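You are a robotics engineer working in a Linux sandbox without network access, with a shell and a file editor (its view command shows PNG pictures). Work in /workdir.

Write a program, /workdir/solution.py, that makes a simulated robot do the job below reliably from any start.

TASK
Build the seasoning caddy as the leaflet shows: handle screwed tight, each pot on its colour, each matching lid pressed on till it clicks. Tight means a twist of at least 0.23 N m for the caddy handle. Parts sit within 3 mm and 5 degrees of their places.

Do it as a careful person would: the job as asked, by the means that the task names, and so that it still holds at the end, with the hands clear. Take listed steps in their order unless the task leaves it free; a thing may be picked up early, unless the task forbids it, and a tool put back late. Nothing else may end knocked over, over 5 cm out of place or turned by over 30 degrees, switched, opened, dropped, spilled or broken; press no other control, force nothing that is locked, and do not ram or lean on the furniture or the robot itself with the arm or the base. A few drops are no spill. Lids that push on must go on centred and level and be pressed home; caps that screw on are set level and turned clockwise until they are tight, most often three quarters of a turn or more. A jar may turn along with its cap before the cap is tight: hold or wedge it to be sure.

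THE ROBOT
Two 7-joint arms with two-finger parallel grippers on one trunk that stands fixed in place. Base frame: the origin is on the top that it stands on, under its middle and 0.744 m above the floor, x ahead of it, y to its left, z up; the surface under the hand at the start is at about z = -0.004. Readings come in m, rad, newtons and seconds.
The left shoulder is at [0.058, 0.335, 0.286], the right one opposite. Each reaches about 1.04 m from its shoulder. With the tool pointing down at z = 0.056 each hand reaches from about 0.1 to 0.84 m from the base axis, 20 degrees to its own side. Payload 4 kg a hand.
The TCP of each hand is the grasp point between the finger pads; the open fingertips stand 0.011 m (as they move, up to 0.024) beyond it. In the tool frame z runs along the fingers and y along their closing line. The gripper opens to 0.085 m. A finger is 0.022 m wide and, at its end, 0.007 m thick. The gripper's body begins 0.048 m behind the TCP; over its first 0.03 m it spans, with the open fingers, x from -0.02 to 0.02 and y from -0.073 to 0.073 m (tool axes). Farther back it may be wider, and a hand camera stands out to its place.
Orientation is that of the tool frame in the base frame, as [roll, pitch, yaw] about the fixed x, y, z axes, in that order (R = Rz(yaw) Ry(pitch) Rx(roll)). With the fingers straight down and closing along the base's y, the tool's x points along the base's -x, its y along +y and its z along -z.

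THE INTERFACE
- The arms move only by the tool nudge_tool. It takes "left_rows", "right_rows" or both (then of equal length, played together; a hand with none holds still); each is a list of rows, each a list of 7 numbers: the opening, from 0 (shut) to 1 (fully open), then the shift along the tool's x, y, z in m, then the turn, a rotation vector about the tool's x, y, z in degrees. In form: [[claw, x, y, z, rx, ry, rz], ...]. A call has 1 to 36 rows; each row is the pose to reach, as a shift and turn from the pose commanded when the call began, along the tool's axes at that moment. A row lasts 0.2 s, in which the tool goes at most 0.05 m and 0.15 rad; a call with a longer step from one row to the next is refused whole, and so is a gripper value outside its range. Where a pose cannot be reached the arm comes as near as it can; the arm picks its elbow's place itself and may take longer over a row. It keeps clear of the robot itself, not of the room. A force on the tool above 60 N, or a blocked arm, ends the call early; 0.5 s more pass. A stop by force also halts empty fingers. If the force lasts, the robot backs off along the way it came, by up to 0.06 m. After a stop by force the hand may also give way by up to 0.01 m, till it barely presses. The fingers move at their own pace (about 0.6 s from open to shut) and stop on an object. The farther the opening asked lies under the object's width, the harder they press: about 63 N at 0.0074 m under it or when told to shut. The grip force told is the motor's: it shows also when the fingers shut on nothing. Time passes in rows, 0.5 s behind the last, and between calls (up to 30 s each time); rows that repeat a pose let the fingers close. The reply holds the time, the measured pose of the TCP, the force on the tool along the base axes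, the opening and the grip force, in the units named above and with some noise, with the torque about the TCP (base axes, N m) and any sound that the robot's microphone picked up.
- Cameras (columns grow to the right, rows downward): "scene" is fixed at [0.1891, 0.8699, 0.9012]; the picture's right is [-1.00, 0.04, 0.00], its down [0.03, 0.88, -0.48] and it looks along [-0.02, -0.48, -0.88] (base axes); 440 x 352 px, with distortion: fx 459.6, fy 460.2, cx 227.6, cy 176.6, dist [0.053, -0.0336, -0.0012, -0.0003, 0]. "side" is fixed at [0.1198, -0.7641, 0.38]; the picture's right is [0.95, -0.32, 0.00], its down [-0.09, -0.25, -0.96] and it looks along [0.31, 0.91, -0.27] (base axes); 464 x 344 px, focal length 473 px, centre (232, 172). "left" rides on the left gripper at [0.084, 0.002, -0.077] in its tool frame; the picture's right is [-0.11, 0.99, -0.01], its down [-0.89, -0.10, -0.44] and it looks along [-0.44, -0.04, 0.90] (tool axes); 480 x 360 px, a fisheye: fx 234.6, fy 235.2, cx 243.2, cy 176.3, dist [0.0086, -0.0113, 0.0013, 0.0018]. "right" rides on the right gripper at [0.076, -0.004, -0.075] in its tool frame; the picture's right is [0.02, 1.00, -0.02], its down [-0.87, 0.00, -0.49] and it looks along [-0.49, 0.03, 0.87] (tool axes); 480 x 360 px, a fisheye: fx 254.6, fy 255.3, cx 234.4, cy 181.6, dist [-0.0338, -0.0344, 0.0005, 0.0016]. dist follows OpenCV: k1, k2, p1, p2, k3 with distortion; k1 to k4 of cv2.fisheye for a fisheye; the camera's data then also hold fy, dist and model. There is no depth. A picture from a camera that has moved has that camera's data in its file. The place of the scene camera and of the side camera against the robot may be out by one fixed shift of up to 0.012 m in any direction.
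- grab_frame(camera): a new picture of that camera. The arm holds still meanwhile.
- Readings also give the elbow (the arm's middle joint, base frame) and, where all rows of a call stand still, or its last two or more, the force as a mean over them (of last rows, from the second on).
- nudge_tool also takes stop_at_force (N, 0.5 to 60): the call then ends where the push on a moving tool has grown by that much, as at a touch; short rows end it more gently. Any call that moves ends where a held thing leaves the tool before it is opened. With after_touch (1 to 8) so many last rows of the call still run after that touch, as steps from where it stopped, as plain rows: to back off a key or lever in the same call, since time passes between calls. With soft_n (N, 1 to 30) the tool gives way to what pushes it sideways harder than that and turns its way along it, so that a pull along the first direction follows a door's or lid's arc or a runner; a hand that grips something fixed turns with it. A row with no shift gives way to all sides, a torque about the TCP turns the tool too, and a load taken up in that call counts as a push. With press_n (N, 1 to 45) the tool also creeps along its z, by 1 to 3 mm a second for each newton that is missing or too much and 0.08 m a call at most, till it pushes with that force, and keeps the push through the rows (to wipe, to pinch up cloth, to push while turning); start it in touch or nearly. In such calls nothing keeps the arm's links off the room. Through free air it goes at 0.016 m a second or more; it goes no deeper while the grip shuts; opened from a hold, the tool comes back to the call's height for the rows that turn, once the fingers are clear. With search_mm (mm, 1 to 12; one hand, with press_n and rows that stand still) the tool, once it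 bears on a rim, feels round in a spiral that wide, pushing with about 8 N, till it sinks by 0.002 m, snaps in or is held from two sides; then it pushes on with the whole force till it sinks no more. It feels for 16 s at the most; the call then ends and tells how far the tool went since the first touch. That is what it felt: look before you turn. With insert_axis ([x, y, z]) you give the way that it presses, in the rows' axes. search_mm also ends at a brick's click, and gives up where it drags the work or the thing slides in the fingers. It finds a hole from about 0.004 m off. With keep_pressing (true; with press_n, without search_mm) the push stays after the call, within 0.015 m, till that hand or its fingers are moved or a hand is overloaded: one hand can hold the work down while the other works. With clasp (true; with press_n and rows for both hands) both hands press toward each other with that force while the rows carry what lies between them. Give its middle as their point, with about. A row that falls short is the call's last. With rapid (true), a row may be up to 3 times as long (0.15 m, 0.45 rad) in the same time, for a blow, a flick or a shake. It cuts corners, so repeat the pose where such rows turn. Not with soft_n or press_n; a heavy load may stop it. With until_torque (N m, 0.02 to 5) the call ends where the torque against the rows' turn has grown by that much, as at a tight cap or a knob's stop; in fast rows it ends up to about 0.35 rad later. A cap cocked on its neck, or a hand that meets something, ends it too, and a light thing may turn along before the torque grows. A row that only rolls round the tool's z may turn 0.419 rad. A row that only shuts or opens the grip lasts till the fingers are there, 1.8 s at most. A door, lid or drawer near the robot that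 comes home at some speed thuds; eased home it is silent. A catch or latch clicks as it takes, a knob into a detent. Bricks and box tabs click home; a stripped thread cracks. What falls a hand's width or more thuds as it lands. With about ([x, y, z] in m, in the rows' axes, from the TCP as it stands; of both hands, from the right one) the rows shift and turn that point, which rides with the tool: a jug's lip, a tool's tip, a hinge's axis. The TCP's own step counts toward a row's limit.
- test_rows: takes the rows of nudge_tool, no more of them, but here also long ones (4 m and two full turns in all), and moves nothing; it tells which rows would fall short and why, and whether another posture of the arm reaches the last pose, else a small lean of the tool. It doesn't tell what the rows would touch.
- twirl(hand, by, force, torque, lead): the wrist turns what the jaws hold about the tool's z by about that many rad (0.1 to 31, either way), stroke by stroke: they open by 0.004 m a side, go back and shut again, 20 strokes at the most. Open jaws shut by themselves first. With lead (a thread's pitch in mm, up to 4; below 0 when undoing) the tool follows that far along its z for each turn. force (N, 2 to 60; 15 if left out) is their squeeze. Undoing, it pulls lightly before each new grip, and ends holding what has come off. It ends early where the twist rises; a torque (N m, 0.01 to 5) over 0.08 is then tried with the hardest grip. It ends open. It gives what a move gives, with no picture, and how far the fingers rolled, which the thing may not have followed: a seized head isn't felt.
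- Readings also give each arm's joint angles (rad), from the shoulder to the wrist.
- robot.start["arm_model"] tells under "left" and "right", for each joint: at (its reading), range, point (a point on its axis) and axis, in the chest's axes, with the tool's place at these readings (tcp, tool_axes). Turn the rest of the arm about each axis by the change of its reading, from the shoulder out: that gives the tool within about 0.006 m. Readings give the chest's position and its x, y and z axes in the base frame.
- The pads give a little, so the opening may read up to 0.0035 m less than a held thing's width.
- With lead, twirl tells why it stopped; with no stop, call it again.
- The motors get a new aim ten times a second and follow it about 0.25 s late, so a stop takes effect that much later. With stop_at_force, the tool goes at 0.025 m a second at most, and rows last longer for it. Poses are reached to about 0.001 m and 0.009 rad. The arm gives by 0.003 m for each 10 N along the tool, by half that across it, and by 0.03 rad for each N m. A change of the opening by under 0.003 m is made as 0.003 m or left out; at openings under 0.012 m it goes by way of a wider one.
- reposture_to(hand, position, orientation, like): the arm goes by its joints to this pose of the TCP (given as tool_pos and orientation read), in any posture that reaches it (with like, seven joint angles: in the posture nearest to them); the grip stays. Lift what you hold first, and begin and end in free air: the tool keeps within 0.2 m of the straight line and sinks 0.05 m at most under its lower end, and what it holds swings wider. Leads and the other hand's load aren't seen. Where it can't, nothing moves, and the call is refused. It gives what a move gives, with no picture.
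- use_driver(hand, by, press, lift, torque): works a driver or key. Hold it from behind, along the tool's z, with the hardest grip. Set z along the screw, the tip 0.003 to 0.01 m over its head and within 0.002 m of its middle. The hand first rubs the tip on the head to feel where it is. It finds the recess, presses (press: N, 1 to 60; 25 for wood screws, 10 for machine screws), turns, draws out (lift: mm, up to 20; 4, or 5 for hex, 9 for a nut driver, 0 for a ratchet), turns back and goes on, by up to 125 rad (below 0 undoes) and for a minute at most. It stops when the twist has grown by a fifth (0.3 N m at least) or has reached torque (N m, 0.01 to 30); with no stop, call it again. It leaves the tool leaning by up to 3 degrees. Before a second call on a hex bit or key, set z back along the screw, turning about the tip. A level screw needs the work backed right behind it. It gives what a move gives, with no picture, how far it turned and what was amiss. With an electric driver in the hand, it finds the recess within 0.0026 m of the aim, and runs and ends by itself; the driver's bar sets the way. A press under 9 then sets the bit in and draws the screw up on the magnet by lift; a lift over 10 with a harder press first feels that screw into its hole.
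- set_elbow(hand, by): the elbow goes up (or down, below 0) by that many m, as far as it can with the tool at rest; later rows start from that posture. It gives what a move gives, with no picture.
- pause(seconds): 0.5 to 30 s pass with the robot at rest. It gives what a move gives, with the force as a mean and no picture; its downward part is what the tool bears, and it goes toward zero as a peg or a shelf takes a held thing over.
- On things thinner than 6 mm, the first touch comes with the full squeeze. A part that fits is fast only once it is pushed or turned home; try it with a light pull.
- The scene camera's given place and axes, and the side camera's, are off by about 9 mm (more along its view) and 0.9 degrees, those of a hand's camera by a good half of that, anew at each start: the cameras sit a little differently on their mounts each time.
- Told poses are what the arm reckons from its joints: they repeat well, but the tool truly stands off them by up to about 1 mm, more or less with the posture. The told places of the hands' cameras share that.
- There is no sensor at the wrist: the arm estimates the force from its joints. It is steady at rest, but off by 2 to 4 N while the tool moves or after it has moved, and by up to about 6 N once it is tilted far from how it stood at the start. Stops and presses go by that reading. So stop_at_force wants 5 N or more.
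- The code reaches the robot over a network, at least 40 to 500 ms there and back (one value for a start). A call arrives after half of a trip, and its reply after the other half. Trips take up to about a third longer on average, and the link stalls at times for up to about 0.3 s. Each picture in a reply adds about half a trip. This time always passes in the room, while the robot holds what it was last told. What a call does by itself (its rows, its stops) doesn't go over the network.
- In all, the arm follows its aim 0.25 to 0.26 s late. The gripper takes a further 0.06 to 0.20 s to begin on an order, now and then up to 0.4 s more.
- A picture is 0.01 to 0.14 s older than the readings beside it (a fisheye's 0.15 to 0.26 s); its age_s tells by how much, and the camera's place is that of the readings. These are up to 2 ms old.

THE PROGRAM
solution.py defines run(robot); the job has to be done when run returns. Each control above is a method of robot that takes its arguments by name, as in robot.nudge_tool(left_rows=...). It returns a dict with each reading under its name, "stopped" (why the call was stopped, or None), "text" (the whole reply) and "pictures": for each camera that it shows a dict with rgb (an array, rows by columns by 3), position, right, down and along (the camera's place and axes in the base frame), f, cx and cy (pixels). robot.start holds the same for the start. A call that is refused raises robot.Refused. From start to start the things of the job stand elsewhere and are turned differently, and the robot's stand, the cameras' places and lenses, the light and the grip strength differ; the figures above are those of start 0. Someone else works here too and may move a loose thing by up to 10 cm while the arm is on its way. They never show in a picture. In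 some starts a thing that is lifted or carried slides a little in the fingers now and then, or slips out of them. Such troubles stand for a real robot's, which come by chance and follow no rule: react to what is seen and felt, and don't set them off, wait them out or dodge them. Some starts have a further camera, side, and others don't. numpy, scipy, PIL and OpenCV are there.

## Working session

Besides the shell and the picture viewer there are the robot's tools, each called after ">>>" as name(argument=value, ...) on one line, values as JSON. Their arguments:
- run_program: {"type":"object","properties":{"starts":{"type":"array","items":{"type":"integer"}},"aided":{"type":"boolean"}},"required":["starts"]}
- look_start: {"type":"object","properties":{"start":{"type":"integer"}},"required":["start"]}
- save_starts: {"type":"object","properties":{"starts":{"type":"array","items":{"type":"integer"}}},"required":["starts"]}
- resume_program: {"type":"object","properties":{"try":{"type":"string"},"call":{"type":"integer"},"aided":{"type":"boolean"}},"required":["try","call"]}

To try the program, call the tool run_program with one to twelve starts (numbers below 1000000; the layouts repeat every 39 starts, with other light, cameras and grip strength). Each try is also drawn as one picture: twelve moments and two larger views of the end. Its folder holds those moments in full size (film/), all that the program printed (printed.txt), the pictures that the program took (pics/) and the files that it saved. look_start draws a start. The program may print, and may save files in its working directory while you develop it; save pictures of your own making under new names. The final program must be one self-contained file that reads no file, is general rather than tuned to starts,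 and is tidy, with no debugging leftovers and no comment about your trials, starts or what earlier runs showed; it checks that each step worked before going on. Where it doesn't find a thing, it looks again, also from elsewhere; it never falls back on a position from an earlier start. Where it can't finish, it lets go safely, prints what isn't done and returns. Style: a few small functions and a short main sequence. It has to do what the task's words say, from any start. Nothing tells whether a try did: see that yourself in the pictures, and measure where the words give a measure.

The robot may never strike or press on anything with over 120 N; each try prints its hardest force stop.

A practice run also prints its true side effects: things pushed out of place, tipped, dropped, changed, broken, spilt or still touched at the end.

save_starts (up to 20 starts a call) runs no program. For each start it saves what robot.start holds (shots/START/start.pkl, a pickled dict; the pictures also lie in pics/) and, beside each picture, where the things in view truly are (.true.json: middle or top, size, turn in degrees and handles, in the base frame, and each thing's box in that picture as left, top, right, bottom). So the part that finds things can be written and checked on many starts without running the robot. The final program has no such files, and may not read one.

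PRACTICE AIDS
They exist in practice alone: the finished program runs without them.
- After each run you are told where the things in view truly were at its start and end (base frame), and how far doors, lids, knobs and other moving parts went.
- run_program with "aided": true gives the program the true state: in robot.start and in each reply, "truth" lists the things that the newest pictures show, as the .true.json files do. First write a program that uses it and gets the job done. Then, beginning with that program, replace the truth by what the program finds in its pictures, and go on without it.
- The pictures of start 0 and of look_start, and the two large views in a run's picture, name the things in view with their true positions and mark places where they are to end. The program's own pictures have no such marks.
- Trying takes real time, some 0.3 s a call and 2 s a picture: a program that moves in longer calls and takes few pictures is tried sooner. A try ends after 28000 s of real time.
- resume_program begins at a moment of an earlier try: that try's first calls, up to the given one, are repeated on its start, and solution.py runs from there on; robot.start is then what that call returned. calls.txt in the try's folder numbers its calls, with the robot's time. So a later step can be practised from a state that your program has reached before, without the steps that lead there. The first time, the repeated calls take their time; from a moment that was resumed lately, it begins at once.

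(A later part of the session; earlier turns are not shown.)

>>> run_program(starts=[0,8,14,21,23,25,26,31,33,10,19,37], aided=true)

```text
start 0: the program did not end by itself; ended at 216 s after 95 calls; force stops 0; side effects: none; picture: runs/016_start0/film.png
truly, at the start (base frame, m): caddy base middle [0.268, 0.321, 0.05], turned -86.0 degrees; wooden spacer middle [0.151, 0.253, 0.009], turned -83.0 degrees; four hole plate middle [0.339, 0.066, 0.019], turned 99.0 degrees; red seasoning pot middle [0.144, 0.549, 0.035], turned 65.0 degrees; white seasoning pot middle [0.311, 0.448, 0.039], turned -71.0 degrees; green seasoning pot middle [0.383, 0.374, 0.039], turned 28.0 degrees; yellow seasoning pot middle [0.454, 0.288, 0.033], turned 167.0 degrees; caddy handle middle [0.19, 0.142, 0.015], turned 138.0 degrees; red pot lid middle [0.138, 0.062, 0.011], turned -79.0 degrees; white pot lid middle [0.251, 0.506, 0.022], turned -113.0 degrees; green pot lid middle [0.311, 0.185, 0.022], turned 15.0 degrees; yellow pot lid middle [0.384, 0.655, 0.022], turned -168.0 degrees; caddy leaflet middle [0.583, -0.125, 0.125], turned -90.0 degrees; bamboo board middle [0.3, 0.323, 0.001], turned -86.0 degrees; tea towel middle [0.302, -0.26, 0.016], its own corners [[0.331, -0.175, 0.006], [0.414, -0.298, 0.003], [0.282, -0.289, 0.044], [0.235, -0.159, -0.004]], 27% lying open; yellow t-shirt middle [0.234, 0.888, 0.027], its own corners (two of the hem, then the upper outer ends) [[0.244, 0.809, -0.003], [0.23, 0.881, -0.003], [0.329, 0.944, -0.003], [0.161, 0.828, -0.003]], the middle of its top edge [0.251, 0.973, 0.001], 21% lying open
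truly, at the end (base frame, m): caddy base middle [0.268, 0.321, 0.05], turned -86.0 degrees; wooden spacer middle [0.151, 0.253, 0.009], turned -83.0 degrees; four hole plate middle [0.339, 0.066, 0.019], turned 99.0 degrees; red seasoning pot middle [0.144, 0.549, 0.035], turned 65.0 degrees; white seasoning pot middle [0.311, 0.448, 0.039], turned -71.0 degrees; green seasoning pot middle [0.383, 0.374, 0.039], turned 28.0 degrees; yellow seasoning pot middle [0.454, 0.288, 0.033], turned 167.0 degrees; caddy handle middle [0.19, 0.142, 0.015], turned 138.0 degrees; red pot lid middle [0.138, 0.062, 0.011], turned -79.0 degrees; white pot lid middle [0.251, 0.506, 0.022], turned -113.0 degrees; green pot lid middle [0.311, 0.185, 0.022], turned 15.0 degrees; yellow pot lid middle [0.384, 0.655, 0.022], turned -168.0 degrees; tea towel middle [0.302, -0.26, 0.016], its own corners [[0.331, -0.175, 0.006], [0.414, -0.298, 0.003], [0.282, -0.289, 0.044], [0.235, -0.159, -0.004]], 27% lying open

start 8: the program did not end by itself; ended at 224 s after 102 calls; force stops 0; side effects: none; picture: runs/016_start8/film.png
truly, at the start (base frame, m): caddy base middle [0.338, 0.135, 0.047], turned -71.0 degrees; wooden spacer middle [0.207, -0.09, 0.005], turned 95.0 degrees; four hole plate middle [0.413, -0.139, 0.018], turned -118.0 degrees; yellow seasoning pot middle [0.415, 0.428, 0.037], turned 22.0 degrees; white seasoning pot middle [0.352, 0.524, 0.026], turned -41.0 degrees; red seasoning pot middle [0.274, 0.315, 0.037], turned 106.0 degrees; green seasoning pot middle [0.235, 0.532, 0.026], turned 42.0 degrees; caddy handle middle [0.205, 0.007, 0.009], turned -149.0 degrees; yellow pot lid middle [0.282, -0.15, 0.021], turned -52.0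 degrees; white pot lid middle [0.167, 0.242, 0.01], turned 145.0 degrees; red pot lid middle [0.252, 0.385, 0.021], turned -34.0 degrees; green pot lid middle [0.47, 0.204, 0.021], turned -22.0 degrees; bamboo board middle [0.349, 0.154, 0.001], turned -85.0 degrees; yellow t-shirt middle [0.273, 0.718, 0.027], its own corners (two of the hem, then the upper outer ends) [[0.284, 0.639, -0.003], [0.27, 0.71, -0.003], [0.367, 0.775, -0.003], [0.201, 0.657, -0.003]], the middle of its top edge [0.288, 0.803, 0.0], 21% lying open
truly, at the end (base frame, m): caddy base middle [0.338, 0.135, 0.047], turned -71.0 degrees; wooden spacer middle [0.207, -0.09, 0.005], turned 95.0 degrees; four hole plate middle [0.413, -0.139, 0.018], turned -118.0 degrees; yellow seasoning pot middle [0.415, 0.428, 0.037], turned 22.0 degrees; white seasoning pot middle [0.352, 0.524, 0.026], turned -41.0 degrees; red seasoning pot middle [0.274, 0.315, 0.037], turned 106.0 degrees; green seasoning pot middle [0.235, 0.532, 0.026], turned 42.0 degrees; caddy handle middle [0.205, 0.007, 0.009], turned -149.0 degrees; yellow pot lid middle [0.282, -0.15, 0.021], turned -52.0 degrees; white pot lid middle [0.167, 0.242, 0.01], turned 145.0 degrees; red pot lid middle [0.252, 0.385, 0.021], turned -34.0 degrees; green pot lid middle [0.47, 0.204, 0.021], turned -22.0 degrees; yellow t-shirt middle [0.273, 0.718, 0.027], its own corners (two of the hem, then the upper outer ends) [[0.284, 0.639, -0.003], [0.27, 0.71, -0.003], [0.367, 0.775, -0.003], [0.201, 0.657, -0.003]], the middle of its top edge [0.288, 0.803, 0.0], 21% lying open; tea towel middle [0.36, -0.429, 0.016], its own corners [[0.387, -0.344, 0.006], [0.472, -0.466, 0.003], [0.339, -0.459, 0.044], [0.291, -0.33, -0.004]], 27%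 lying open

start 14: the program did not end by itself; ended at 561 s after 229 calls; force stops 0; side effects: none; picture: runs/016_start14/film.png
truly, at the start (base frame, m): caddy base middle [0.297, 0.329, 0.047], turned -78.0 degrees; wooden spacer middle [0.185, 0.239, 0.008], turned -104.0 degrees; four hole plate middle [0.36, 0.019, 0.018], turned -36.0 degrees; red seasoning pot middle [0.18, 0.489, 0.025], turned -48.0 degrees; white seasoning pot middle [0.303, 0.599, 0.036], turned 160.0 degrees; green seasoning pot middle [0.275, 0.686, 0.025], turned -132.0 degrees; yellow seasoning pot middle [0.175, 0.659, 0.025], turned -26.0 degrees; caddy handle middle [0.321, 0.209, 0.02], turned 20.0 degrees; red pot lid middle [0.209, -0.037, 0.01], turned 10.0 degrees; white pot lid middle [0.312, 0.456, 0.02], turned -83.0 degrees; green pot lid middle [0.454, 0.43, 0.02], turned 18.0 degrees; yellow pot lid middle [0.43, 0.498, 0.02], turned 3.0 degrees; yellow t-shirt middle [0.297, 0.885, 0.028], its own corners (two of the hem, then the upper outer ends) [[0.305, 0.806, -0.003], [0.293, 0.878, -0.003], [0.394, 0.937, -0.003], [0.222, 0.827, -0.003]], the middle of its top edge [0.317, 0.969, 0.001], 21% lying open; caddy leaflet middle [0.618, -0.136, 0.133], turned -87.0 degrees; tea towel middle [0.33, -0.265, 0.016], its own corners [[0.361, -0.181, 0.007], [0.44, -0.307, 0.003], [0.308, -0.293, 0.044], [0.266, -0.162, -0.003]], 27% lying open; bamboo board middle [0.346, 0.318, 0.001], turned -88.0 degrees
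truly, at the end (base frame, m): caddy base middle [0.297, 0.329, 0.047], turned -78.0 degrees; wooden spacer middle [0.297, 0.329, 0.036], turned -109.0 degrees; four hole plate middle [0.36, 0.019, 0.018], turned -36.0 degrees; red seasoning pot middle [0.18, 0.489, 0.025], turned -48.0 degrees; white seasoning pot middle [0.303, 0.599, 0.036], turned 160.0 degrees; green seasoning pot middle [0.275, 0.686, 0.025], turned -132.0 degrees; yellow seasoning pot middle [0.175, 0.659, 0.025], turned -26.0 degrees; caddy handle middle [0.32, 0.214, 0.02], turned 92.0 degrees; red pot lid middle [0.209, -0.037, 0.01], turned 10.0 degrees; white pot lid middle [0.312, 0.456, 0.02], turned -83.0 degrees; green pot lid middle [0.454, 0.43, 0.02], turned 18.0 degrees; yellow pot lid middle [0.43, 0.498, 0.02], turned 3.0 degrees; tea towel middle [0.33, -0.265, 0.016], its own corners [[0.361, -0.181, 0.007], [0.44, -0.307, 0.003], [0.308, -0.293, 0.044], [0.266, -0.162, -0.003]], 27% lying open; yellow t-shirt middle [0.297, 0.885, 0.028], its own corners (two of the hem, then the upper outer ends) [[0.305, 0.806, -0.003], [0.293, 0.878, -0.003], [0.394, 0.937, -0.003], [0.222, 0.827, -0.003]], the middle of its top edge [0.317, 0.969, 0.001], 21% lying open; bamboo board middle [0.346, 0.318, 0.001], turned -88.0 degrees; caddy leaflet middle [0.618, -0.136, 0.133], turned -87.0 degrees
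The spacer: it is not in its place.
The spacer: it is not where it was.

start 21: the program crashed; ended at 641 s after 308 calls; force stops 0; side effects: none; picture: runs/016_start21/film.png
truly, at the start (base frame, m): caddy base middle [0.319, -0.157, 0.041], turned -87.0 degrees; wooden spacer middle [0.206, -0.124, 0.003], turned 31.0 degrees; four hole plate middle [0.416, -0.433, 0.013], turned 170.0 degrees; red seasoning pot middle [0.167, 0.047, 0.014], turned 88.0 degrees; white seasoning pot middle [0.42, 0.155, 0.031], turned 163.0 degrees; yellow seasoning pot middle [0.404, 0.035, 0.031], turned 126.0 degrees; green seasoning pot middle [0.292, 0.19, 0.02], turned 27.0 degrees; caddy handle middle [0.201, -0.405, 0.004], turned -118.0 degrees; red pot lid middle [0.269, -0.481, 0.015], turned 28.0 degrees; white pot lid middle [0.403, -0.291, 0.015], turned -57.0 degrees; yellow pot lid middle [0.485, -0.041, 0.015], turned 3.0 degrees; green pot lid middle [0.339, 0.065, 0.015], turned -12.0 degrees; caddy leaflet middle [0.631, -0.59, 0.125], turned -86.0 degrees; bamboo board middle [0.363, -0.166, -0.004], turned -89.0 degrees; yellow t-shirt middle [0.322, 0.401, 0.022], its own corners (two of the hem, then the upper outer ends) [[0.329, 0.322, -0.008], [0.318, 0.394, -0.008], [0.42, 0.452, -0.009], [0.247, 0.345, -0.009]], the middle of its top edge [0.343, 0.485, -0.005], 21% lying open
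truly, at the end (base frame, m): caddy base middle [0.319, -0.156, 0.041], turned -87.0 degrees; wooden spacer middle [0.319, -0.157, 0.031], turned -92.0 degrees; four hole plate middle [0.319, -0.156, 0.054], turned -87.0 degrees; red seasoning pot middle [0.167, 0.047, 0.014], turned 88.0 degrees; white seasoning pot middle [0.42, 0.155, 0.031], turned 163.0 degrees; yellow seasoning pot middle [0.404, 0.035, 0.031], turned 126.0 degrees; green seasoning pot middle [0.292, 0.19, 0.02], turned 27.0 degrees; caddy handle middle [0.088, -0.409, 0.004], turned 86.0 degrees; red pot lid middle [0.269, -0.481, 0.015], turned 28.0 degrees; white pot lid middle [0.403, -0.291, 0.015], turned -57.0 degrees; yellow pot lid middle [0.485, -0.041, 0.015], turned 3.0 degrees; green pot lid middle [0.339, 0.065, 0.015], turned -12.0 degrees; bamboo board middle [0.363, -0.166, -0.004], turned -89.0 degrees; tea towel middle [0.338, -0.749, 0.011], its own corners [[0.37, -0.666, 0.001], [0.447, -0.792, -0.002], [0.316, -0.777, 0.039], [0.275, -0.645, -0.009]], 27% lying open
t.
The handle: the left arm stopped short.
real 757 cpu 31
Traceback (most recent call last):
  File "solution.py", line 1131, in install
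    plan = transfer(bench, part)
  File "solution.py", line 1049, in transfer
    plan, views = study(bench, part)
                  ~~~~~^^^^^^^^^^^^^
  File "solution.py", line 939, in study
    views = bench.inspect(arm, before, part.pose @ plan.grasp, 0.19)
  File "solution.py", line 829, in inspect
    return [self.look(arm, target, side * compass(yaw_of(tool) + 90), yaw_of(tool), distance) for side in (-0.4, 0.4)]
            ~~~~~~~~~^^^^^^^^^^^^^^^^^^^^^^^^^^^^^^^^^^^^^^^^^^^^^^^^^^^^^^^^^^^^^^^^^^^^^^^^
  File "solution.py", line 823, in look
    self.go(arm, viewpoint(arm, target, lean, yaw, distance))
    ~~~~~~~^^^^^^^^^^^^^^^^^^^^^^^^^^^^^^^^^^^^^^^^^^^^^^^^^^
  File "solution.py", line 820, in go
    arm.travel(pose)
    ~~~~~~~~~~^^^^^^
  File "solution.py", line 213, in travel
    self.move(overhead(self.aim))
    ~~~~~~~~~^^^^^^^^^^^^^^^^^^^^
  File "solution.py", line 188, in move
    return self.follow(self.aim @ rigid(part * origin(way), part * rotvec_of(way)), **options)
           ~~~~~~~~~~~^^^^^^^^^^^^^^^^^^^^^^^^^^^^^^^^^^^^^^^^^^^^^^^^^^^^^^^^^^^^^^^^^^^^^^^^
  File "solution.py", line 178, in follow
    raise Trouble(f"the {self.name} arm stopped short")
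<run_path>.Trouble: the left arm stopped short

During handling of the above exception, another exception occurred:

Traceback (most recent call last):
  File "solution.py", line 1244, in run
    _run(Spy(robot))
    ~~~~^^^^^^^^^^^^
  File "solution.py", line 1151, in run
    install(bench, part)
    ~~~~~~~^^^^^^^^^^^^^
  File "solution.py", line 1141, in install
    bench.track_caddy(nearest(views, bench.base.middle(), 4))
                      ~~~~~~~^^^^^^^^^^^^^^^^^^^^^^^^^^^^^^^
  File "solution.py", line 492, in nearest
    return list(itertools.compress(views, view_weights(views, point[None], count)[:, 0]))
                                          ~~~~~~~~~~~~^^^^^^^^^^^^^^^^^^^^^^^^^^^
  File "solution.py", line 488, in view_weights
    return weights * (weights >= np.sort(weights, 0)[-count:][0])
                                 ~~~~~~~~~~~~~~~~~~~~~~~~~~~~^^^
IndexError: index 0 is out of bounds for axis 0 with size 0

start 23: the program did not end by itself; ended at 286 s after 113 calls; force stops 0; side effects: none; picture: runs/016_start23/film.png
truly, at the start (base frame, m): caddy base middle [0.302, -0.229, 0.048], turned -92.0 degrees; wooden spacer middle [0.166, -0.202, 0.01], turned 71.0 degrees; four hole plate middle [0.369, -0.461, 0.02], turned -163.0 degrees; red seasoning pot middle [0.159, 0.007, 0.021], turned -89.0 degrees; white seasoning pot middle [0.24, 0.149, 0.027], turned 76.0 degrees; green seasoning pot middle [0.449, -0.306, 0.038], turned -172.0 degrees; yellow seasoning pot middle [0.438, 0.045, 0.038], turned -13.0 degrees; caddy handle middle [0.12, -0.379, 0.011], turned 5.0 degrees; red pot lid middle [0.143, -0.532, 0.012], turned -36.0 degrees; white pot lid middle [0.177, -0.285, 0.012], turned 12.0 degrees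; green pot lid middle [0.429, -0.111, 0.022], turned -65.0 degrees; yellow pot lid middle [0.385, 0.166, 0.012], turned -83.0 degrees; bamboo board middle [0.334, -0.23, 0.004], turned -92.0 degrees; caddy leaflet middle [0.567, -0.652, 0.129], turned -90.0 degrees
truly, at the end (base frame, m): caddy base middle [0.302, -0.229, 0.048], turned -92.0 degrees; wooden spacer middle [0.166, -0.202, 0.01], turned 71.0 degrees; four hole plate middle [0.369, -0.461, 0.02], turned -163.0 degrees; red seasoning pot middle [0.159, 0.007, 0.021], turned -89.0 degrees; white seasoning pot middle [0.24, 0.149, 0.027], turned 76.0 degrees; green seasoning pot middle [0.449, -0.306, 0.038], turned -172.0 degrees; yellow seasoning pot middle [0.438, 0.045, 0.038], turned -13.0 degrees; caddy handle middle [0.12, -0.38, 0.011], turned 4.0 degrees; red pot lid middle [0.143, -0.532, 0.012], turned -36.0 degrees; white pot lid middle [0.177, -0.285, 0.012], turned 12.0 degrees; green pot lid middle [0.429, -0.111, 0.022], turned -65.0 degrees; yellow pot lid middle [0.385, 0.166, 0.012], turned -83.0 degrees; yellow t-shirt middle [0.319, 0.356, 0.03], its own corners (two of the hem, then the upper outer ends) [[0.321, 0.277, 0.0], [0.315, 0.349, 0.0], [0.42, 0.401, -0.001], [0.24, 0.305, -0.001]], the middle of its top edge [0.346, 0.439, 0.003], 21% lying open; tea towel middle [0.261, -0.793, 0.019], its own corners [[0.299, -0.712, 0.009], [0.368, -0.843, 0.006], [0.237, -0.819, 0.046], [0.205, -0.685, -0.001]], 27% lying open

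start 25: the program ran to its end; ended at 2923 s after 1260 calls; force stops 0; side effects: none; picture: runs/016_start25/film.png
truly, at the start (base frame, m): caddy base middle [0.271, -0.339, 0.048], turned -95.0 degrees; wooden spacer middle [0.144, -0.268, 0.007], turned 176.0 degrees; four hole plate middle [0.331, -0.596, 0.016], turned -11.0 degrees; yellow seasoning pot middle [0.39, -0.238, 0.036], turned -108.0 degrees; white seasoning pot middle [0.412, 0.019, 0.032], turned 56.0 degrees; green seasoning pot middle [0.318, -0.002, 0.036], turned 113.0 degrees; red seasoning pot middle [0.236, -0.147, 0.036], turned 73.0 degrees; caddy handle middle [0.267, -0.445, 0.018], turned 86.0 degrees; yellow pot lid middle [0.449, -0.331, 0.015], turned -152.0 degrees; white pot lid middle [0.142, -0.079, 0.008], turned 3.0 degrees; green pot lid middle [0.374, -0.467, 0.018], turned 40.0 degrees; red pot lid middle [0.179, -0.691, 0.015], turned -164.0 degrees; caddy leaflet middle [0.5, -0.786, 0.116], turned -95.0 degrees; yellow t-shirt middle [0.326, 0.239, 0.024], its own corners (two of the hem, then the upper outer ends) [[0.323, 0.16, -0.006], [0.322, 0.233, -0.006], [0.429, 0.278, -0.006], [0.244, 0.192, -0.006]], the middle of its top edge [0.357, 0.32, -0.002], 21% lying open; bamboo board middle [0.305, -0.342, -0.002], turned -95.0 degrees
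truly, at the end (base frame, m): caddy base middle [0.274, -0.33, 0.048], turned -94.0 degrees; wooden spacer middle [0.274, -0.33, 0.036], turned -65.0 degrees; four hole plate middle [0.274, -0.33, 0.063], turned 91.0 degrees; yellow seasoning pot middle [0.393, -0.238, 0.036], turned -108.0 degrees; white seasoning pot middle [0.414, 0.021, 0.031], turned 57.0 degrees; green seasoning pot middle [0.313, -0.369, 0.053], turned 114.0 degrees; red seasoning pot middle [0.239, -0.147, 0.036], turned 73.0 degrees; caddy handle middle [0.274, -0.33, 0.116], turned 138.0 degrees; yellow pot lid middle [0.453, -0.332, 0.014], turned -154.0 degrees; white pot lid middle [0.142, -0.079, 0.008], turned 3.0 degrees; green pot lid middle [0.379, -0.465, 0.018], turned 43.0 degrees; red pot lid middle [0.18, -0.694, 0.015], turned -165.0 degrees; yellow t-shirt middle [0.326, 0.239, 0.024], its own corners (two of the hem, then the upper outer ends) [[0.323, 0.16, -0.006], [0.322, 0.233, -0.006], [0.429, 0.278, -0.006], [0.244, 0.192, -0.006]], the middle of its top edge [0.357, 0.32, -0.002], 21% lying open; tea towel middle [0.205, -0.905, 0.013], its own corners [[0.247, -0.826, 0.003], [0.309, -0.961, 0.0], [0.18, -0.93, 0.041], [0.155, -0.794, -0.007]], 27% lying open; caddy leaflet middle [0.507, -0.785, 0.116], turned -97.0 degrees; bamboo board middle [0.307, -0.342, -0.002], turned -95.0 degrees
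The handle: it slipped out of the fingers.
The green pot: it is not in its place.
The green pot: it is not in its place.
The green pot: it is not in its place.
The green pot: it is not where it was.
The green pot: it is not where it was.
The green pot: it is not where it was.
The green pot: it is not where it was.
The green pot: it is not where it was.
Stopped, as the green pot could not be fitted. Not done: green pot, red pot, yellow pot, white pot, green lid, red lid, yellow lid, white lid.
real 2944 cpu 154

start 26: the program ran to its end; ended at 2394 s after 987 calls; force stops 0; side effects: none; picture: runs/016_start26/film.png
truly, at the start (base frame, m): caddy base middle [0.352, 0.244, 0.047], turned -100.0 degrees; wooden spacer middle [0.18, 0.356, 0.007], turned -134.0 degrees; four hole plate middle [0.397, 0.015, 0.017], turned -171.0 degrees; yellow seasoning pot middle [0.547, 0.158, 0.019], turned -98.0 degrees; white seasoning pot middle [0.348, 0.362, 0.036], turned 109.0 degrees; red seasoning pot middle [0.443, 0.543, 0.036], turned -12.0 degrees; green seasoning pot middle [0.433, 0.426, 0.036], turned -145.0 degrees; caddy handle middle [0.208, 0.106, 0.013], turned -111.0 degrees; yellow pot lid middle [0.316, 0.576, 0.016], turned -8.0 degrees; white pot lid middle [0.188, 0.452, 0.009], turned -132.0 degrees; red pot lid middle [0.217, -0.04, 0.016], turned 8.0 degrees; green pot lid middle [0.505, 0.266, 0.014], turned -31.0 degrees; yellow t-shirt middle [0.329, 0.784, 0.026], its own corners (two of the hem, then the upper outer ends) [[0.333, 0.705, -0.004], [0.325, 0.777, -0.004], [0.428, 0.832, -0.004], [0.252, 0.73, -0.004]], the middle of its top edge [0.352, 0.867, -0.001], 21% lying open; bamboo board middle [0.358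, 0.239, 0.0], turned -91.0 degrees; caddy leaflet middle [0.599, -0.24, 0.13], turned -89.0 degrees
truly, at the end (base frame, m): caddy base middle [0.348, 0.231, 0.047], turned -103.0 degrees; wooden spacer middle [0.348, 0.231, 0.036], turned 163.0 degrees; four hole plate middle [0.397, 0.015, 0.017], turned -171.0 degrees; yellow seasoning pot middle [0.547, 0.158, 0.019], turned -98.0 degrees; white seasoning pot middle [0.348, 0.362, 0.036], turned 109.0 degrees; red seasoning pot middle [0.373, 0.497, 0.036], turned -16.0 degrees; green seasoning pot middle [0.433, 0.426, 0.036], turned -145.0 degrees; caddy handle middle [0.208, 0.106, 0.013], turned -118.0 degrees; yellow pot lid middle [0.316, 0.576, 0.016], turned -8.0 degrees; white pot lid middle [0.188, 0.452, 0.009], turned -132.0 degrees; red pot lid middle [0.217, -0.04, 0.016], turned 8.0 degrees; green pot lid middle [0.505, 0.266, 0.014], turned -31.0 degrees; tea towel middle [0.31, -0.366, 0.015], its own corners [[0.345, -0.284, 0.005], [0.418, -0.413, 0.002], [0.287, -0.393, 0.043], [0.25, -0.26, -0.005]], 27% lying open; yellow t-shirt middle [0.329, 0.784, 0.026], its own corners (two of the hem, then the upper outer ends) [[0.333, 0.705, -0.004], [0.325, 0.777, -0.004], [0.428, 0.832, -0.004], [0.252, 0.73, -0.004]], the middle of its top edge [0.352, 0.867, -0.001], 21% lying open; caddy leaflet middle [0.599, -0.24, 0.13], turned -89.0 degrees; bamboo board middle [0.358, 0.239, 0.0], turned -91.0 degrees
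The spacer: it is not on the caddy.
The spacer: it is not where it was.
The spacer: it is not where it was.
The spacer: it is not where it was.
The spacer: it is not where it was.
The spacer: it is not where it was.
The spacer: it is not where it was.
The spacer: something is in the fingers' way.
Stopped, as the spacer could not be fitted. Not done: spacer, plate, handle, green pot, red pot, yellow pot, white pot, green lid, red lid, yellow lid, white lid.
real 2076 cpu 172

start 31: the program ran to its end; ended at 1853 s after 913 calls; force stops 0; side effects: none; picture: runs/016_start31/film.png
truly, at the start (base frame, m): caddy base middle [0.321, 0.129, 0.042], turned -95.0 degrees; wooden spacer middle [0.225, -0.042, 0.001], turned -94.0 degrees; four hole plate middle [0.422, -0.114, 0.013], turned 2.0 degrees; red seasoning pot middle [0.211, 0.019, 0.021], turned -164.0 degrees; white seasoning pot middle [0.451, 0.294, 0.032], turned -102.0 degrees; yellow seasoning pot middle [0.41, 0.408, 0.032], turned 38.0 degrees; green seasoning pot middle [0.443, 0.18, 0.032], turned -105.0 degrees; caddy handle middle [0.251, -0.117, 0.01], turned 180.0 degrees; red pot lid middle [0.474, 0.087, 0.016], turned -165.0 degrees; white pot lid middle [0.187, 0.249, 0.006], turned -17.0 degrees; yellow pot lid middle [0.293, -0.212, 0.016], turned 7.0 degrees; green pot lid middle [0.316, 0.345, 0.016], turned 129.0 degrees; bamboo board middle [0.36, 0.124, -0.003], turned -85.0 degrees; yellow t-shirt middle [0.283, 0.688, 0.023], its own corners (two of the hem, then the upper outer ends) [[0.295, 0.61, -0.007], [0.28, 0.681, -0.007], [0.377, 0.745, -0.007], [0.211, 0.627, -0.007]], the middle of its top edge [0.299, 0.773, -0.003], 21% lying open
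truly, at the end (base frame, m): caddy base middle [0.315, 0.127, 0.042], turned -92.0 degrees; wooden spacer middle [0.315, 0.127, 0.032], turned -161.0 degrees; four hole plate middle [0.315, 0.127, 0.056], turned -2.0 degrees; red seasoning pot middle [0.282, 0.161, 0.045], turned -117.0 degrees; white seasoning pot middle [0.279, 0.093, 0.045], turned 151.0 degrees; yellow seasoning pot middle [0.347, 0.092, 0.045], turned 116.0 degrees; green seasoning pot middle [0.35, 0.16, 0.045], turned 148.0 degrees; caddy handle middle [0.315, 0.127, 0.103], turned -99.0 degrees; red pot lid middle [0.282, 0.161, 0.083], turned -45.0 degrees; white pot lid middle [0.279, 0.093, 0.083], turned -77.0 degrees; yellow pot lid middle [0.347, 0.092, 0.083], turned -107.0 degrees; green pot lid middle [0.35, 0.16, 0.083], turned -146.0 degrees; bamboo board middle [0.361, 0.127, -0.003], turned -85.0 degrees; yellow t-shirt middle [0.283, 0.688, 0.023], its own corners (two of the hem, then the upper outer ends) [[0.295, 0.61, -0.007], [0.28, 0.681, -0.007], [0.377, 0.745, -0.007], [0.211, 0.627, -0.007]], the middle of its top edge [0.299, 0.773, -0.003], 21% lying open
The handle: something is in the fingers' way.
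The handle: something is in the fingers' way.
The white pot: it slipped out of the fingers.
The white lid: the fingers missed it.
The caddy is built.
real 2018 cpu 69

start 33: the program did not end by itself; ended at 1574 s after 765 calls; force stops 0; side effects: none; picture: runs/016_start33/film.png
truly, at the start (base frame, m): caddy base middle [0.246, -0.212, 0.054], turned -105.0 degrees; wooden spacer middle [0.128, -0.393, 0.013], turned -67.0 degrees; four hole plate middle [0.333, -0.5, 0.023], turned 87.0 degrees; yellow seasoning pot middle [0.259, 0.144, 0.032], turned -130.0 degrees; white seasoning pot middle [0.414, -0.014, 0.042], turned 64.0 degrees; red seasoning pot middle [0.208, 0.02, 0.042], turned -153.0 degrees; green seasoning pot middle [0.147, 0.132, 0.037], turned 90.0 degrees; caddy handle middle [0.102, -0.45, 0.014], turned 130.0 degrees; yellow pot lid middle [0.426, -0.148, 0.022], turned -44.0 degrees; white pot lid middle [0.12, 0.017, 0.015], turned 24.0 degrees; red pot lid middle [0.392, -0.275, 0.026], turned 75.0 degrees; green pot lid middle [0.164, -0.604, 0.015], turned -54.0 degrees; bamboo board middle [0.284, -0.229, 0.005], turned -91.0 degrees; yellow t-shirt middle [0.263, 0.339, 0.032], its own corners (two of the hem, then the upper outer ends) [[0.267, 0.26, 0.001], [0.259, 0.332, 0.001], [0.363, 0.387, 0.001], [0.186, 0.285, 0.001]], the middle of its top edge [0.287, 0.422, 0.005], 21% lying open
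truly, at the end (base frame, m): caddy base middle [0.246, -0.212, 0.054], turned -102.0 degrees; wooden spacer middle [0.246, -0.212, 0.042], turned 41.0 degrees; four hole plate middle [0.245, -0.212, 0.068], turned -102.0 degrees; yellow seasoning pot middle [0.218, -0.169, 0.057], turned 92.0 degrees; white seasoning pot middle [0.414, -0.017, 0.042], turned 64.0 degrees; red seasoning pot middle [0.273, -0.256, 0.057], turned 98.0 degrees; green seasoning pot middle [0.29, -0.183, 0.057], turned 155.0 degrees; caddy handle middle [0.246, -0.212, 0.118], turned -130.0 degrees; yellow pot lid middle [0.428, -0.15, 0.022], turned -42.0 degrees; white pot lid middle [0.12, 0.017, 0.015], turned 24.0 degrees; red pot lid middle [0.393, -0.278, 0.026], turned 75.0 degrees; green pot lid middle [0.164, -0.604, 0.015], turned -54.0 degrees; yellow t-shirt middle [0.263, 0.339, 0.032], its own corners (two of the hem, then the upper outer ends) [[0.267, 0.26, 0.001], [0.259, 0.332, 0.001], [0.363, 0.387, 0.001], [0.186, 0.285, 0.001]], the middle of its top edge [0.287, 0.422, 0.005], 21% lying open; tea towel middle [0.239, -0.811, 0.02], its own corners [[0.274, -0.729, 0.011], [0.347, -0.858, 0.007], [0.216, -0.838, 0.048], [0.18, -0.705, 0.001]], 27% lying open; caddy leaflet middle [0.547, -0.675, 0.133], turned -91.0 degrees
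The red pot: it slipped out of the fingers.
The yellow pot: it is not in its place.
The yellow pot: it is not in its place.
The yellow pot: it is not in its place.

start 10: the program did not end by itself; ended at 229 s after 96 calls; force stops 0; side effects: none; picture: runs/016_start10/film.png
truly, at the start (base frame, m): caddy base middle [0.298, 0.287, 0.049], turned -98.0 degrees; wooden spacer middle [0.242, 0.052, 0.02], turned -23.0 degrees; four hole plate middle [0.357, 0.04, 0.019], turned -7.0 degrees; green seasoning pot middle [0.427, 0.39, 0.038], turned -74.0 degrees; white seasoning pot middle [0.241, 0.658, 0.028], turned -21.0 degrees; yellow seasoning pot middle [0.445, 0.476, 0.038], turned -30.0 degrees; red seasoning pot middle [0.164, 0.417, 0.028], turned 28.0 degrees; caddy handle middle [0.177, 0.1, 0.015], turned -122.0 degrees; green pot lid middle [0.139, -0.012, 0.011], turned -130.0 degrees; white pot lid middle [0.154, 0.337, 0.011], turned -9.0 degrees; yellow pot lid middle [0.408, 0.591, 0.021], turned 146.0 degrees; red pot lid middle [0.441, 0.22, 0.021], turned 49.0 degrees; caddy leaflet middle [0.559, -0.143, 0.12], turned -89.0 degrees; yellow t-shirt middle [0.301, 0.848, 0.027], its own corners (two of the hem, then the upper outer ends) [[0.304, 0.769, -0.003], [0.297, 0.841, -0.003], [0.4, 0.895, -0.003], [0.223, 0.795, -0.003]], the middle of its top edge [0.325, 0.931, 0.001], 21% lying open; bamboo board middle [0.319, 0.279, 0.001], turned -91.0 degrees
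truly, at the end (base frame, m): caddy base middle [0.298, 0.287, 0.049], turned -98.0 degrees; wooden spacer middle [0.242, 0.052, 0.02], turned -23.0 degrees; four hole plate middle [0.357, 0.04, 0.019], turned -7.0 degrees; green seasoning pot middle [0.427, 0.39, 0.038], turned -74.0 degrees; white seasoning pot middle [0.241, 0.658, 0.028], turned -21.0 degrees; yellow seasoning pot middle [0.445, 0.476, 0.038], turned -30.0 degrees; red seasoning pot middle [0.164, 0.417, 0.028], turned 28.0 degrees; caddy handle middle [0.177, 0.1, 0.015], turned -122.0 degrees; green pot lid middle [0.139, -0.012, 0.011], turned -130.0 degrees; white pot lid middle [0.154, 0.337, 0.011], turned -9.0 degrees; yellow pot lid middle [0.408, 0.591, 0.021], turned 146.0 degrees; red pot lid middle [0.441, 0.22, 0.021], turned 49.0 degrees; caddy leaflet middle [0.559, -0.143, 0.12], turned -89.0 degrees; bamboo board middle [0.319, 0.279, 0.001], turned -91.0 degrees; tea towel middle [0.271, -0.302, 0.016], its own corners [[0.306, -0.22, 0.006], [0.378, -0.349, 0.003], [0.247, -0.329, 0.044], [0.212, -0.195, -0.004]], 27% lying open

start 19: the program did not end by itself; ended at 387 s after 184 calls; force stops 0; side effects: none; picture: runs/016_start19/film.png
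truly, at the start (base frame, m): caddy base middle [0.285, 0.327, 0.048], turned -75.0 degrees; wooden spacer middle [0.262, 0.103, 0.02], turned 134.0 degrees; four hole plate middle [0.377, 0.08, 0.019], turned 97.0 degrees; yellow seasoning pot middle [0.492, 0.416, 0.027], turned -34.0 degrees; white seasoning pot middle [0.37, 0.63, 0.037], turned -30.0 degrees; red seasoning pot middle [0.269, 0.505, 0.037], turned -103.0 degrees; green seasoning pot middle [0.353, 0.5, 0.037], turned -133.0 degrees; caddy handle middle [0.184, 0.184, 0.015], turned 118.0 degrees; yellow pot lid middle [0.208, 0.698, 0.011], turned -111.0 degrees; white pot lid middle [0.196, 0.441, 0.021], turned 147.0 degrees; red pot lid middle [0.196, -0.046, 0.011], turned 64.0 degrees; green pot lid middle [0.347, 0.189, 0.021], turned -100.0 degrees; caddy leaflet middle [0.607, -0.08, 0.135], turned -87.0 degrees; yellow t-shirt middle [0.265, 0.89, 0.028], its own corners (two of the hem, then the upper outer ends) [[0.274, 0.811, -0.002], [0.261, 0.883, -0.002], [0.361, 0.945, -0.002], [0.191, 0.831, -0.002]], the middle of its top edge [0.283, 0.975, 0.001], 21% lying open; bamboo board middle [0.321, 0.313, 0.002], turned -87.0 degrees; tea towel middle [0.319, -0.259, 0.017], its own corners [[0.348, -0.174, 0.007], [0.429, -0.298, 0.004], [0.297, -0.287, 0.045], [0.252, -0.157, -0.003]], 27% lying open
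truly, at the end (base frame, m): caddy base middle [0.285, 0.327, 0.048], turned -75.0 degrees; wooden spacer middle [0.285, 0.327, 0.037], turned 164.0 degrees; four hole plate middle [0.377, 0.08, 0.019], turned 97.0 degrees; yellow seasoning pot middle [0.492, 0.416, 0.027], turned -34.0 degrees; white seasoning pot middle [0.37, 0.63, 0.037], turned -30.0 degrees; red seasoning pot middle [0.269, 0.505, 0.037], turned -103.0 degrees; green seasoning pot middle [0.353, 0.5, 0.037], turned -133.0 degrees; caddy handle middle [0.184, 0.184, 0.015], turned 118.0 degrees; yellow pot lid middle [0.208, 0.698, 0.011], turned -111.0 degrees; white pot lid middle [0.196, 0.441, 0.021], turned 147.0 degrees; red pot lid middle [0.196, -0.046, 0.011], turned 64.0 degrees; green pot lid middle [0.347, 0.189, 0.021], turned -100.0 degrees; bamboo board middle [0.321, 0.313, 0.002], turned -87.0 degrees; tea towel middle [0.319, -0.259, 0.017], its own corners [[0.348, -0.174, 0.007], [0.429, -0.298, 0.004], [0.297, -0.287, 0.045], [0.252, -0.157, -0.003]], 27% lying open

start 37: the program did not end by itself; ended at 278 s after 113 calls; force stops 0; side effects: none; picture: runs/016_start37/film.png
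truly, at the start (base frame, m): caddy base middle [0.287, -0.288, 0.049], turned -84.0 degrees; wooden spacer middle [0.187, -0.509, 0.007], turned 83.0 degrees; four hole plate middle [0.395, -0.525, 0.017], turned -175.0 degrees; red seasoning pot middle [0.251, 0.034, 0.037], turned 31.0 degrees; white seasoning pot middle [0.17, -0.073, 0.037], turned -152.0 degrees; green seasoning pot middle [0.314, -0.157, 0.037], turned -176.0 degrees; yellow seasoning pot middle [0.479, -0.274, 0.031], turned -46.0 degrees; caddy handle middle [0.26, -0.473, 0.019], turned -152.0 degrees; red pot lid middle [0.253, -0.663, 0.009], turned -27.0 degrees; white pot lid middle [0.13, -0.182, 0.009], turned 169.0 degrees; green pot lid middle [0.353, -0.409, 0.019], turned -25.0 degrees; yellow pot lid middle [0.349, 0.082, 0.009], turned -103.0 degrees; bamboo board middle [0.32, -0.285, -0.002], turned -84.0 degrees; caddy leaflet middle [0.628, -0.703, 0.116], turned -77.0 degrees; yellow t-shirt middle [0.227, 0.276, 0.025], its own corners (two of the hem, then the upper outer ends) [[0.24, 0.198, -0.005], [0.224, 0.269, -0.005], [0.319, 0.336, -0.006], [0.157, 0.213, -0.006]], the middle of its top edge [0.24, 0.362, -0.002], 21% lying open
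truly, at the end (base frame, m): caddy base middle [0.287, -0.288, 0.049], turned -84.0 degrees; wooden spacer middle [0.187, -0.509, 0.007], turned 83.0 degrees; four hole plate middle [0.395, -0.525, 0.017], turned -175.0 degrees; red seasoning pot middle [0.251, 0.034, 0.037], turned 31.0 degrees; white seasoning pot middle [0.17, -0.073, 0.037], turned -152.0 degrees; green seasoning pot middle [0.314, -0.157, 0.037], turned -176.0 degrees; yellow seasoning pot middle [0.479, -0.274, 0.031], turned -46.0 degrees; caddy handle middle [0.26, -0.473, 0.019], turned -152.0 degrees; red pot lid middle [0.253, -0.663, 0.009], turned -27.0 degrees; white pot lid middle [0.13, -0.182, 0.009], turned 169.0 degrees; green pot lid middle [0.353, -0.409, 0.019], turned -25.0 degrees; yellow pot lid middle [0.349, 0.082, 0.009], turned -103.0 degrees; yellow t-shirt middle [0.227, 0.276, 0.025], its own corners (two of the hem, then the upper outer ends) [[0.24, 0.198, -0.005], [0.224, 0.269, -0.005], [0.319, 0.336, -0.006], [0.157, 0.213, -0.006]], the middle of its top edge [0.24, 0.362, -0.002], 21% lying open; tea towel middle [0.349, -0.867, 0.014], its own corners [[0.374, -0.781, 0.004], [0.462, -0.9, 0.001], [0.33, -0.897, 0.041], [0.277, -0.77, -0.006]], 27% lying open
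```

```bash
cd /workdir && ls && wc -l src/*.py dev/*.py && free -m && cat /sys/fs/cgroup/memory.max /sys/fs/cgroup/memory.peak /sys/fs/cgroup/memory.events 2>/dev/null; nproc; ulimit -a; df -h /workdir
```

```text
__pycache__
build.sh
cal.pkl
cal3.pkl
dev
found0.pkl
found1.pkl
g1.py
g2.py
g3.py
geo.py
k1.py
lib0.py
mont.py
o0.txt
o1.txt
pics
runs
shots
show.py
solution.py
src
start0
t1.py
t2.py
t3.py
t4.py
t5.py
t6.py
tr.py
v
  102 src/10_geometry.py
  174 src/20_arm.py
  145 src/30_parts.py
  251 src/40_vision.py
   97 src/50_plans.py
  160 src/60_bench.py
  228 src/70_steps.py
   18 dev/collect.py
    8 dev/ed.py
   26 dev/exp.py
   69 dev/off.py
   91 dev/spy.py
 1369 total
               total        used        free      shared  buff/cache   available
Mem:            3983         305        3724          13         156        3678
Swap:              0           0           0
2
real-time non-blocking time  (microseconds, -R) unlimited
core file size              (blocks, -c) 0
data seg size               (kbytes, -d) unlimited
scheduling priority                 (-e) 0
file size                   (blocks, -f) unlimited
pending signals                     (-i) 15845
max locked memory           (kbytes, -l) 8192
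max memory size             (kbytes, -m) unlimited
open files                          (-n) 20000
pipe size                (512 bytes, -p) 8
POSIX message queues         (bytes, -q) 819200
real-time priority                  (-r) 0
stack size                  (kbytes, -s) 8192
cpu time                   (seconds, -t) unlimited
max user processes                  (-u) 15845
virtual memory              (kbytes, -v) unlimited
file locks                          (-x) unlimited
Filesystem      Size  Used Avail Use% Mounted on
/dev/vda        252G  2.6G   79G   4% /
```

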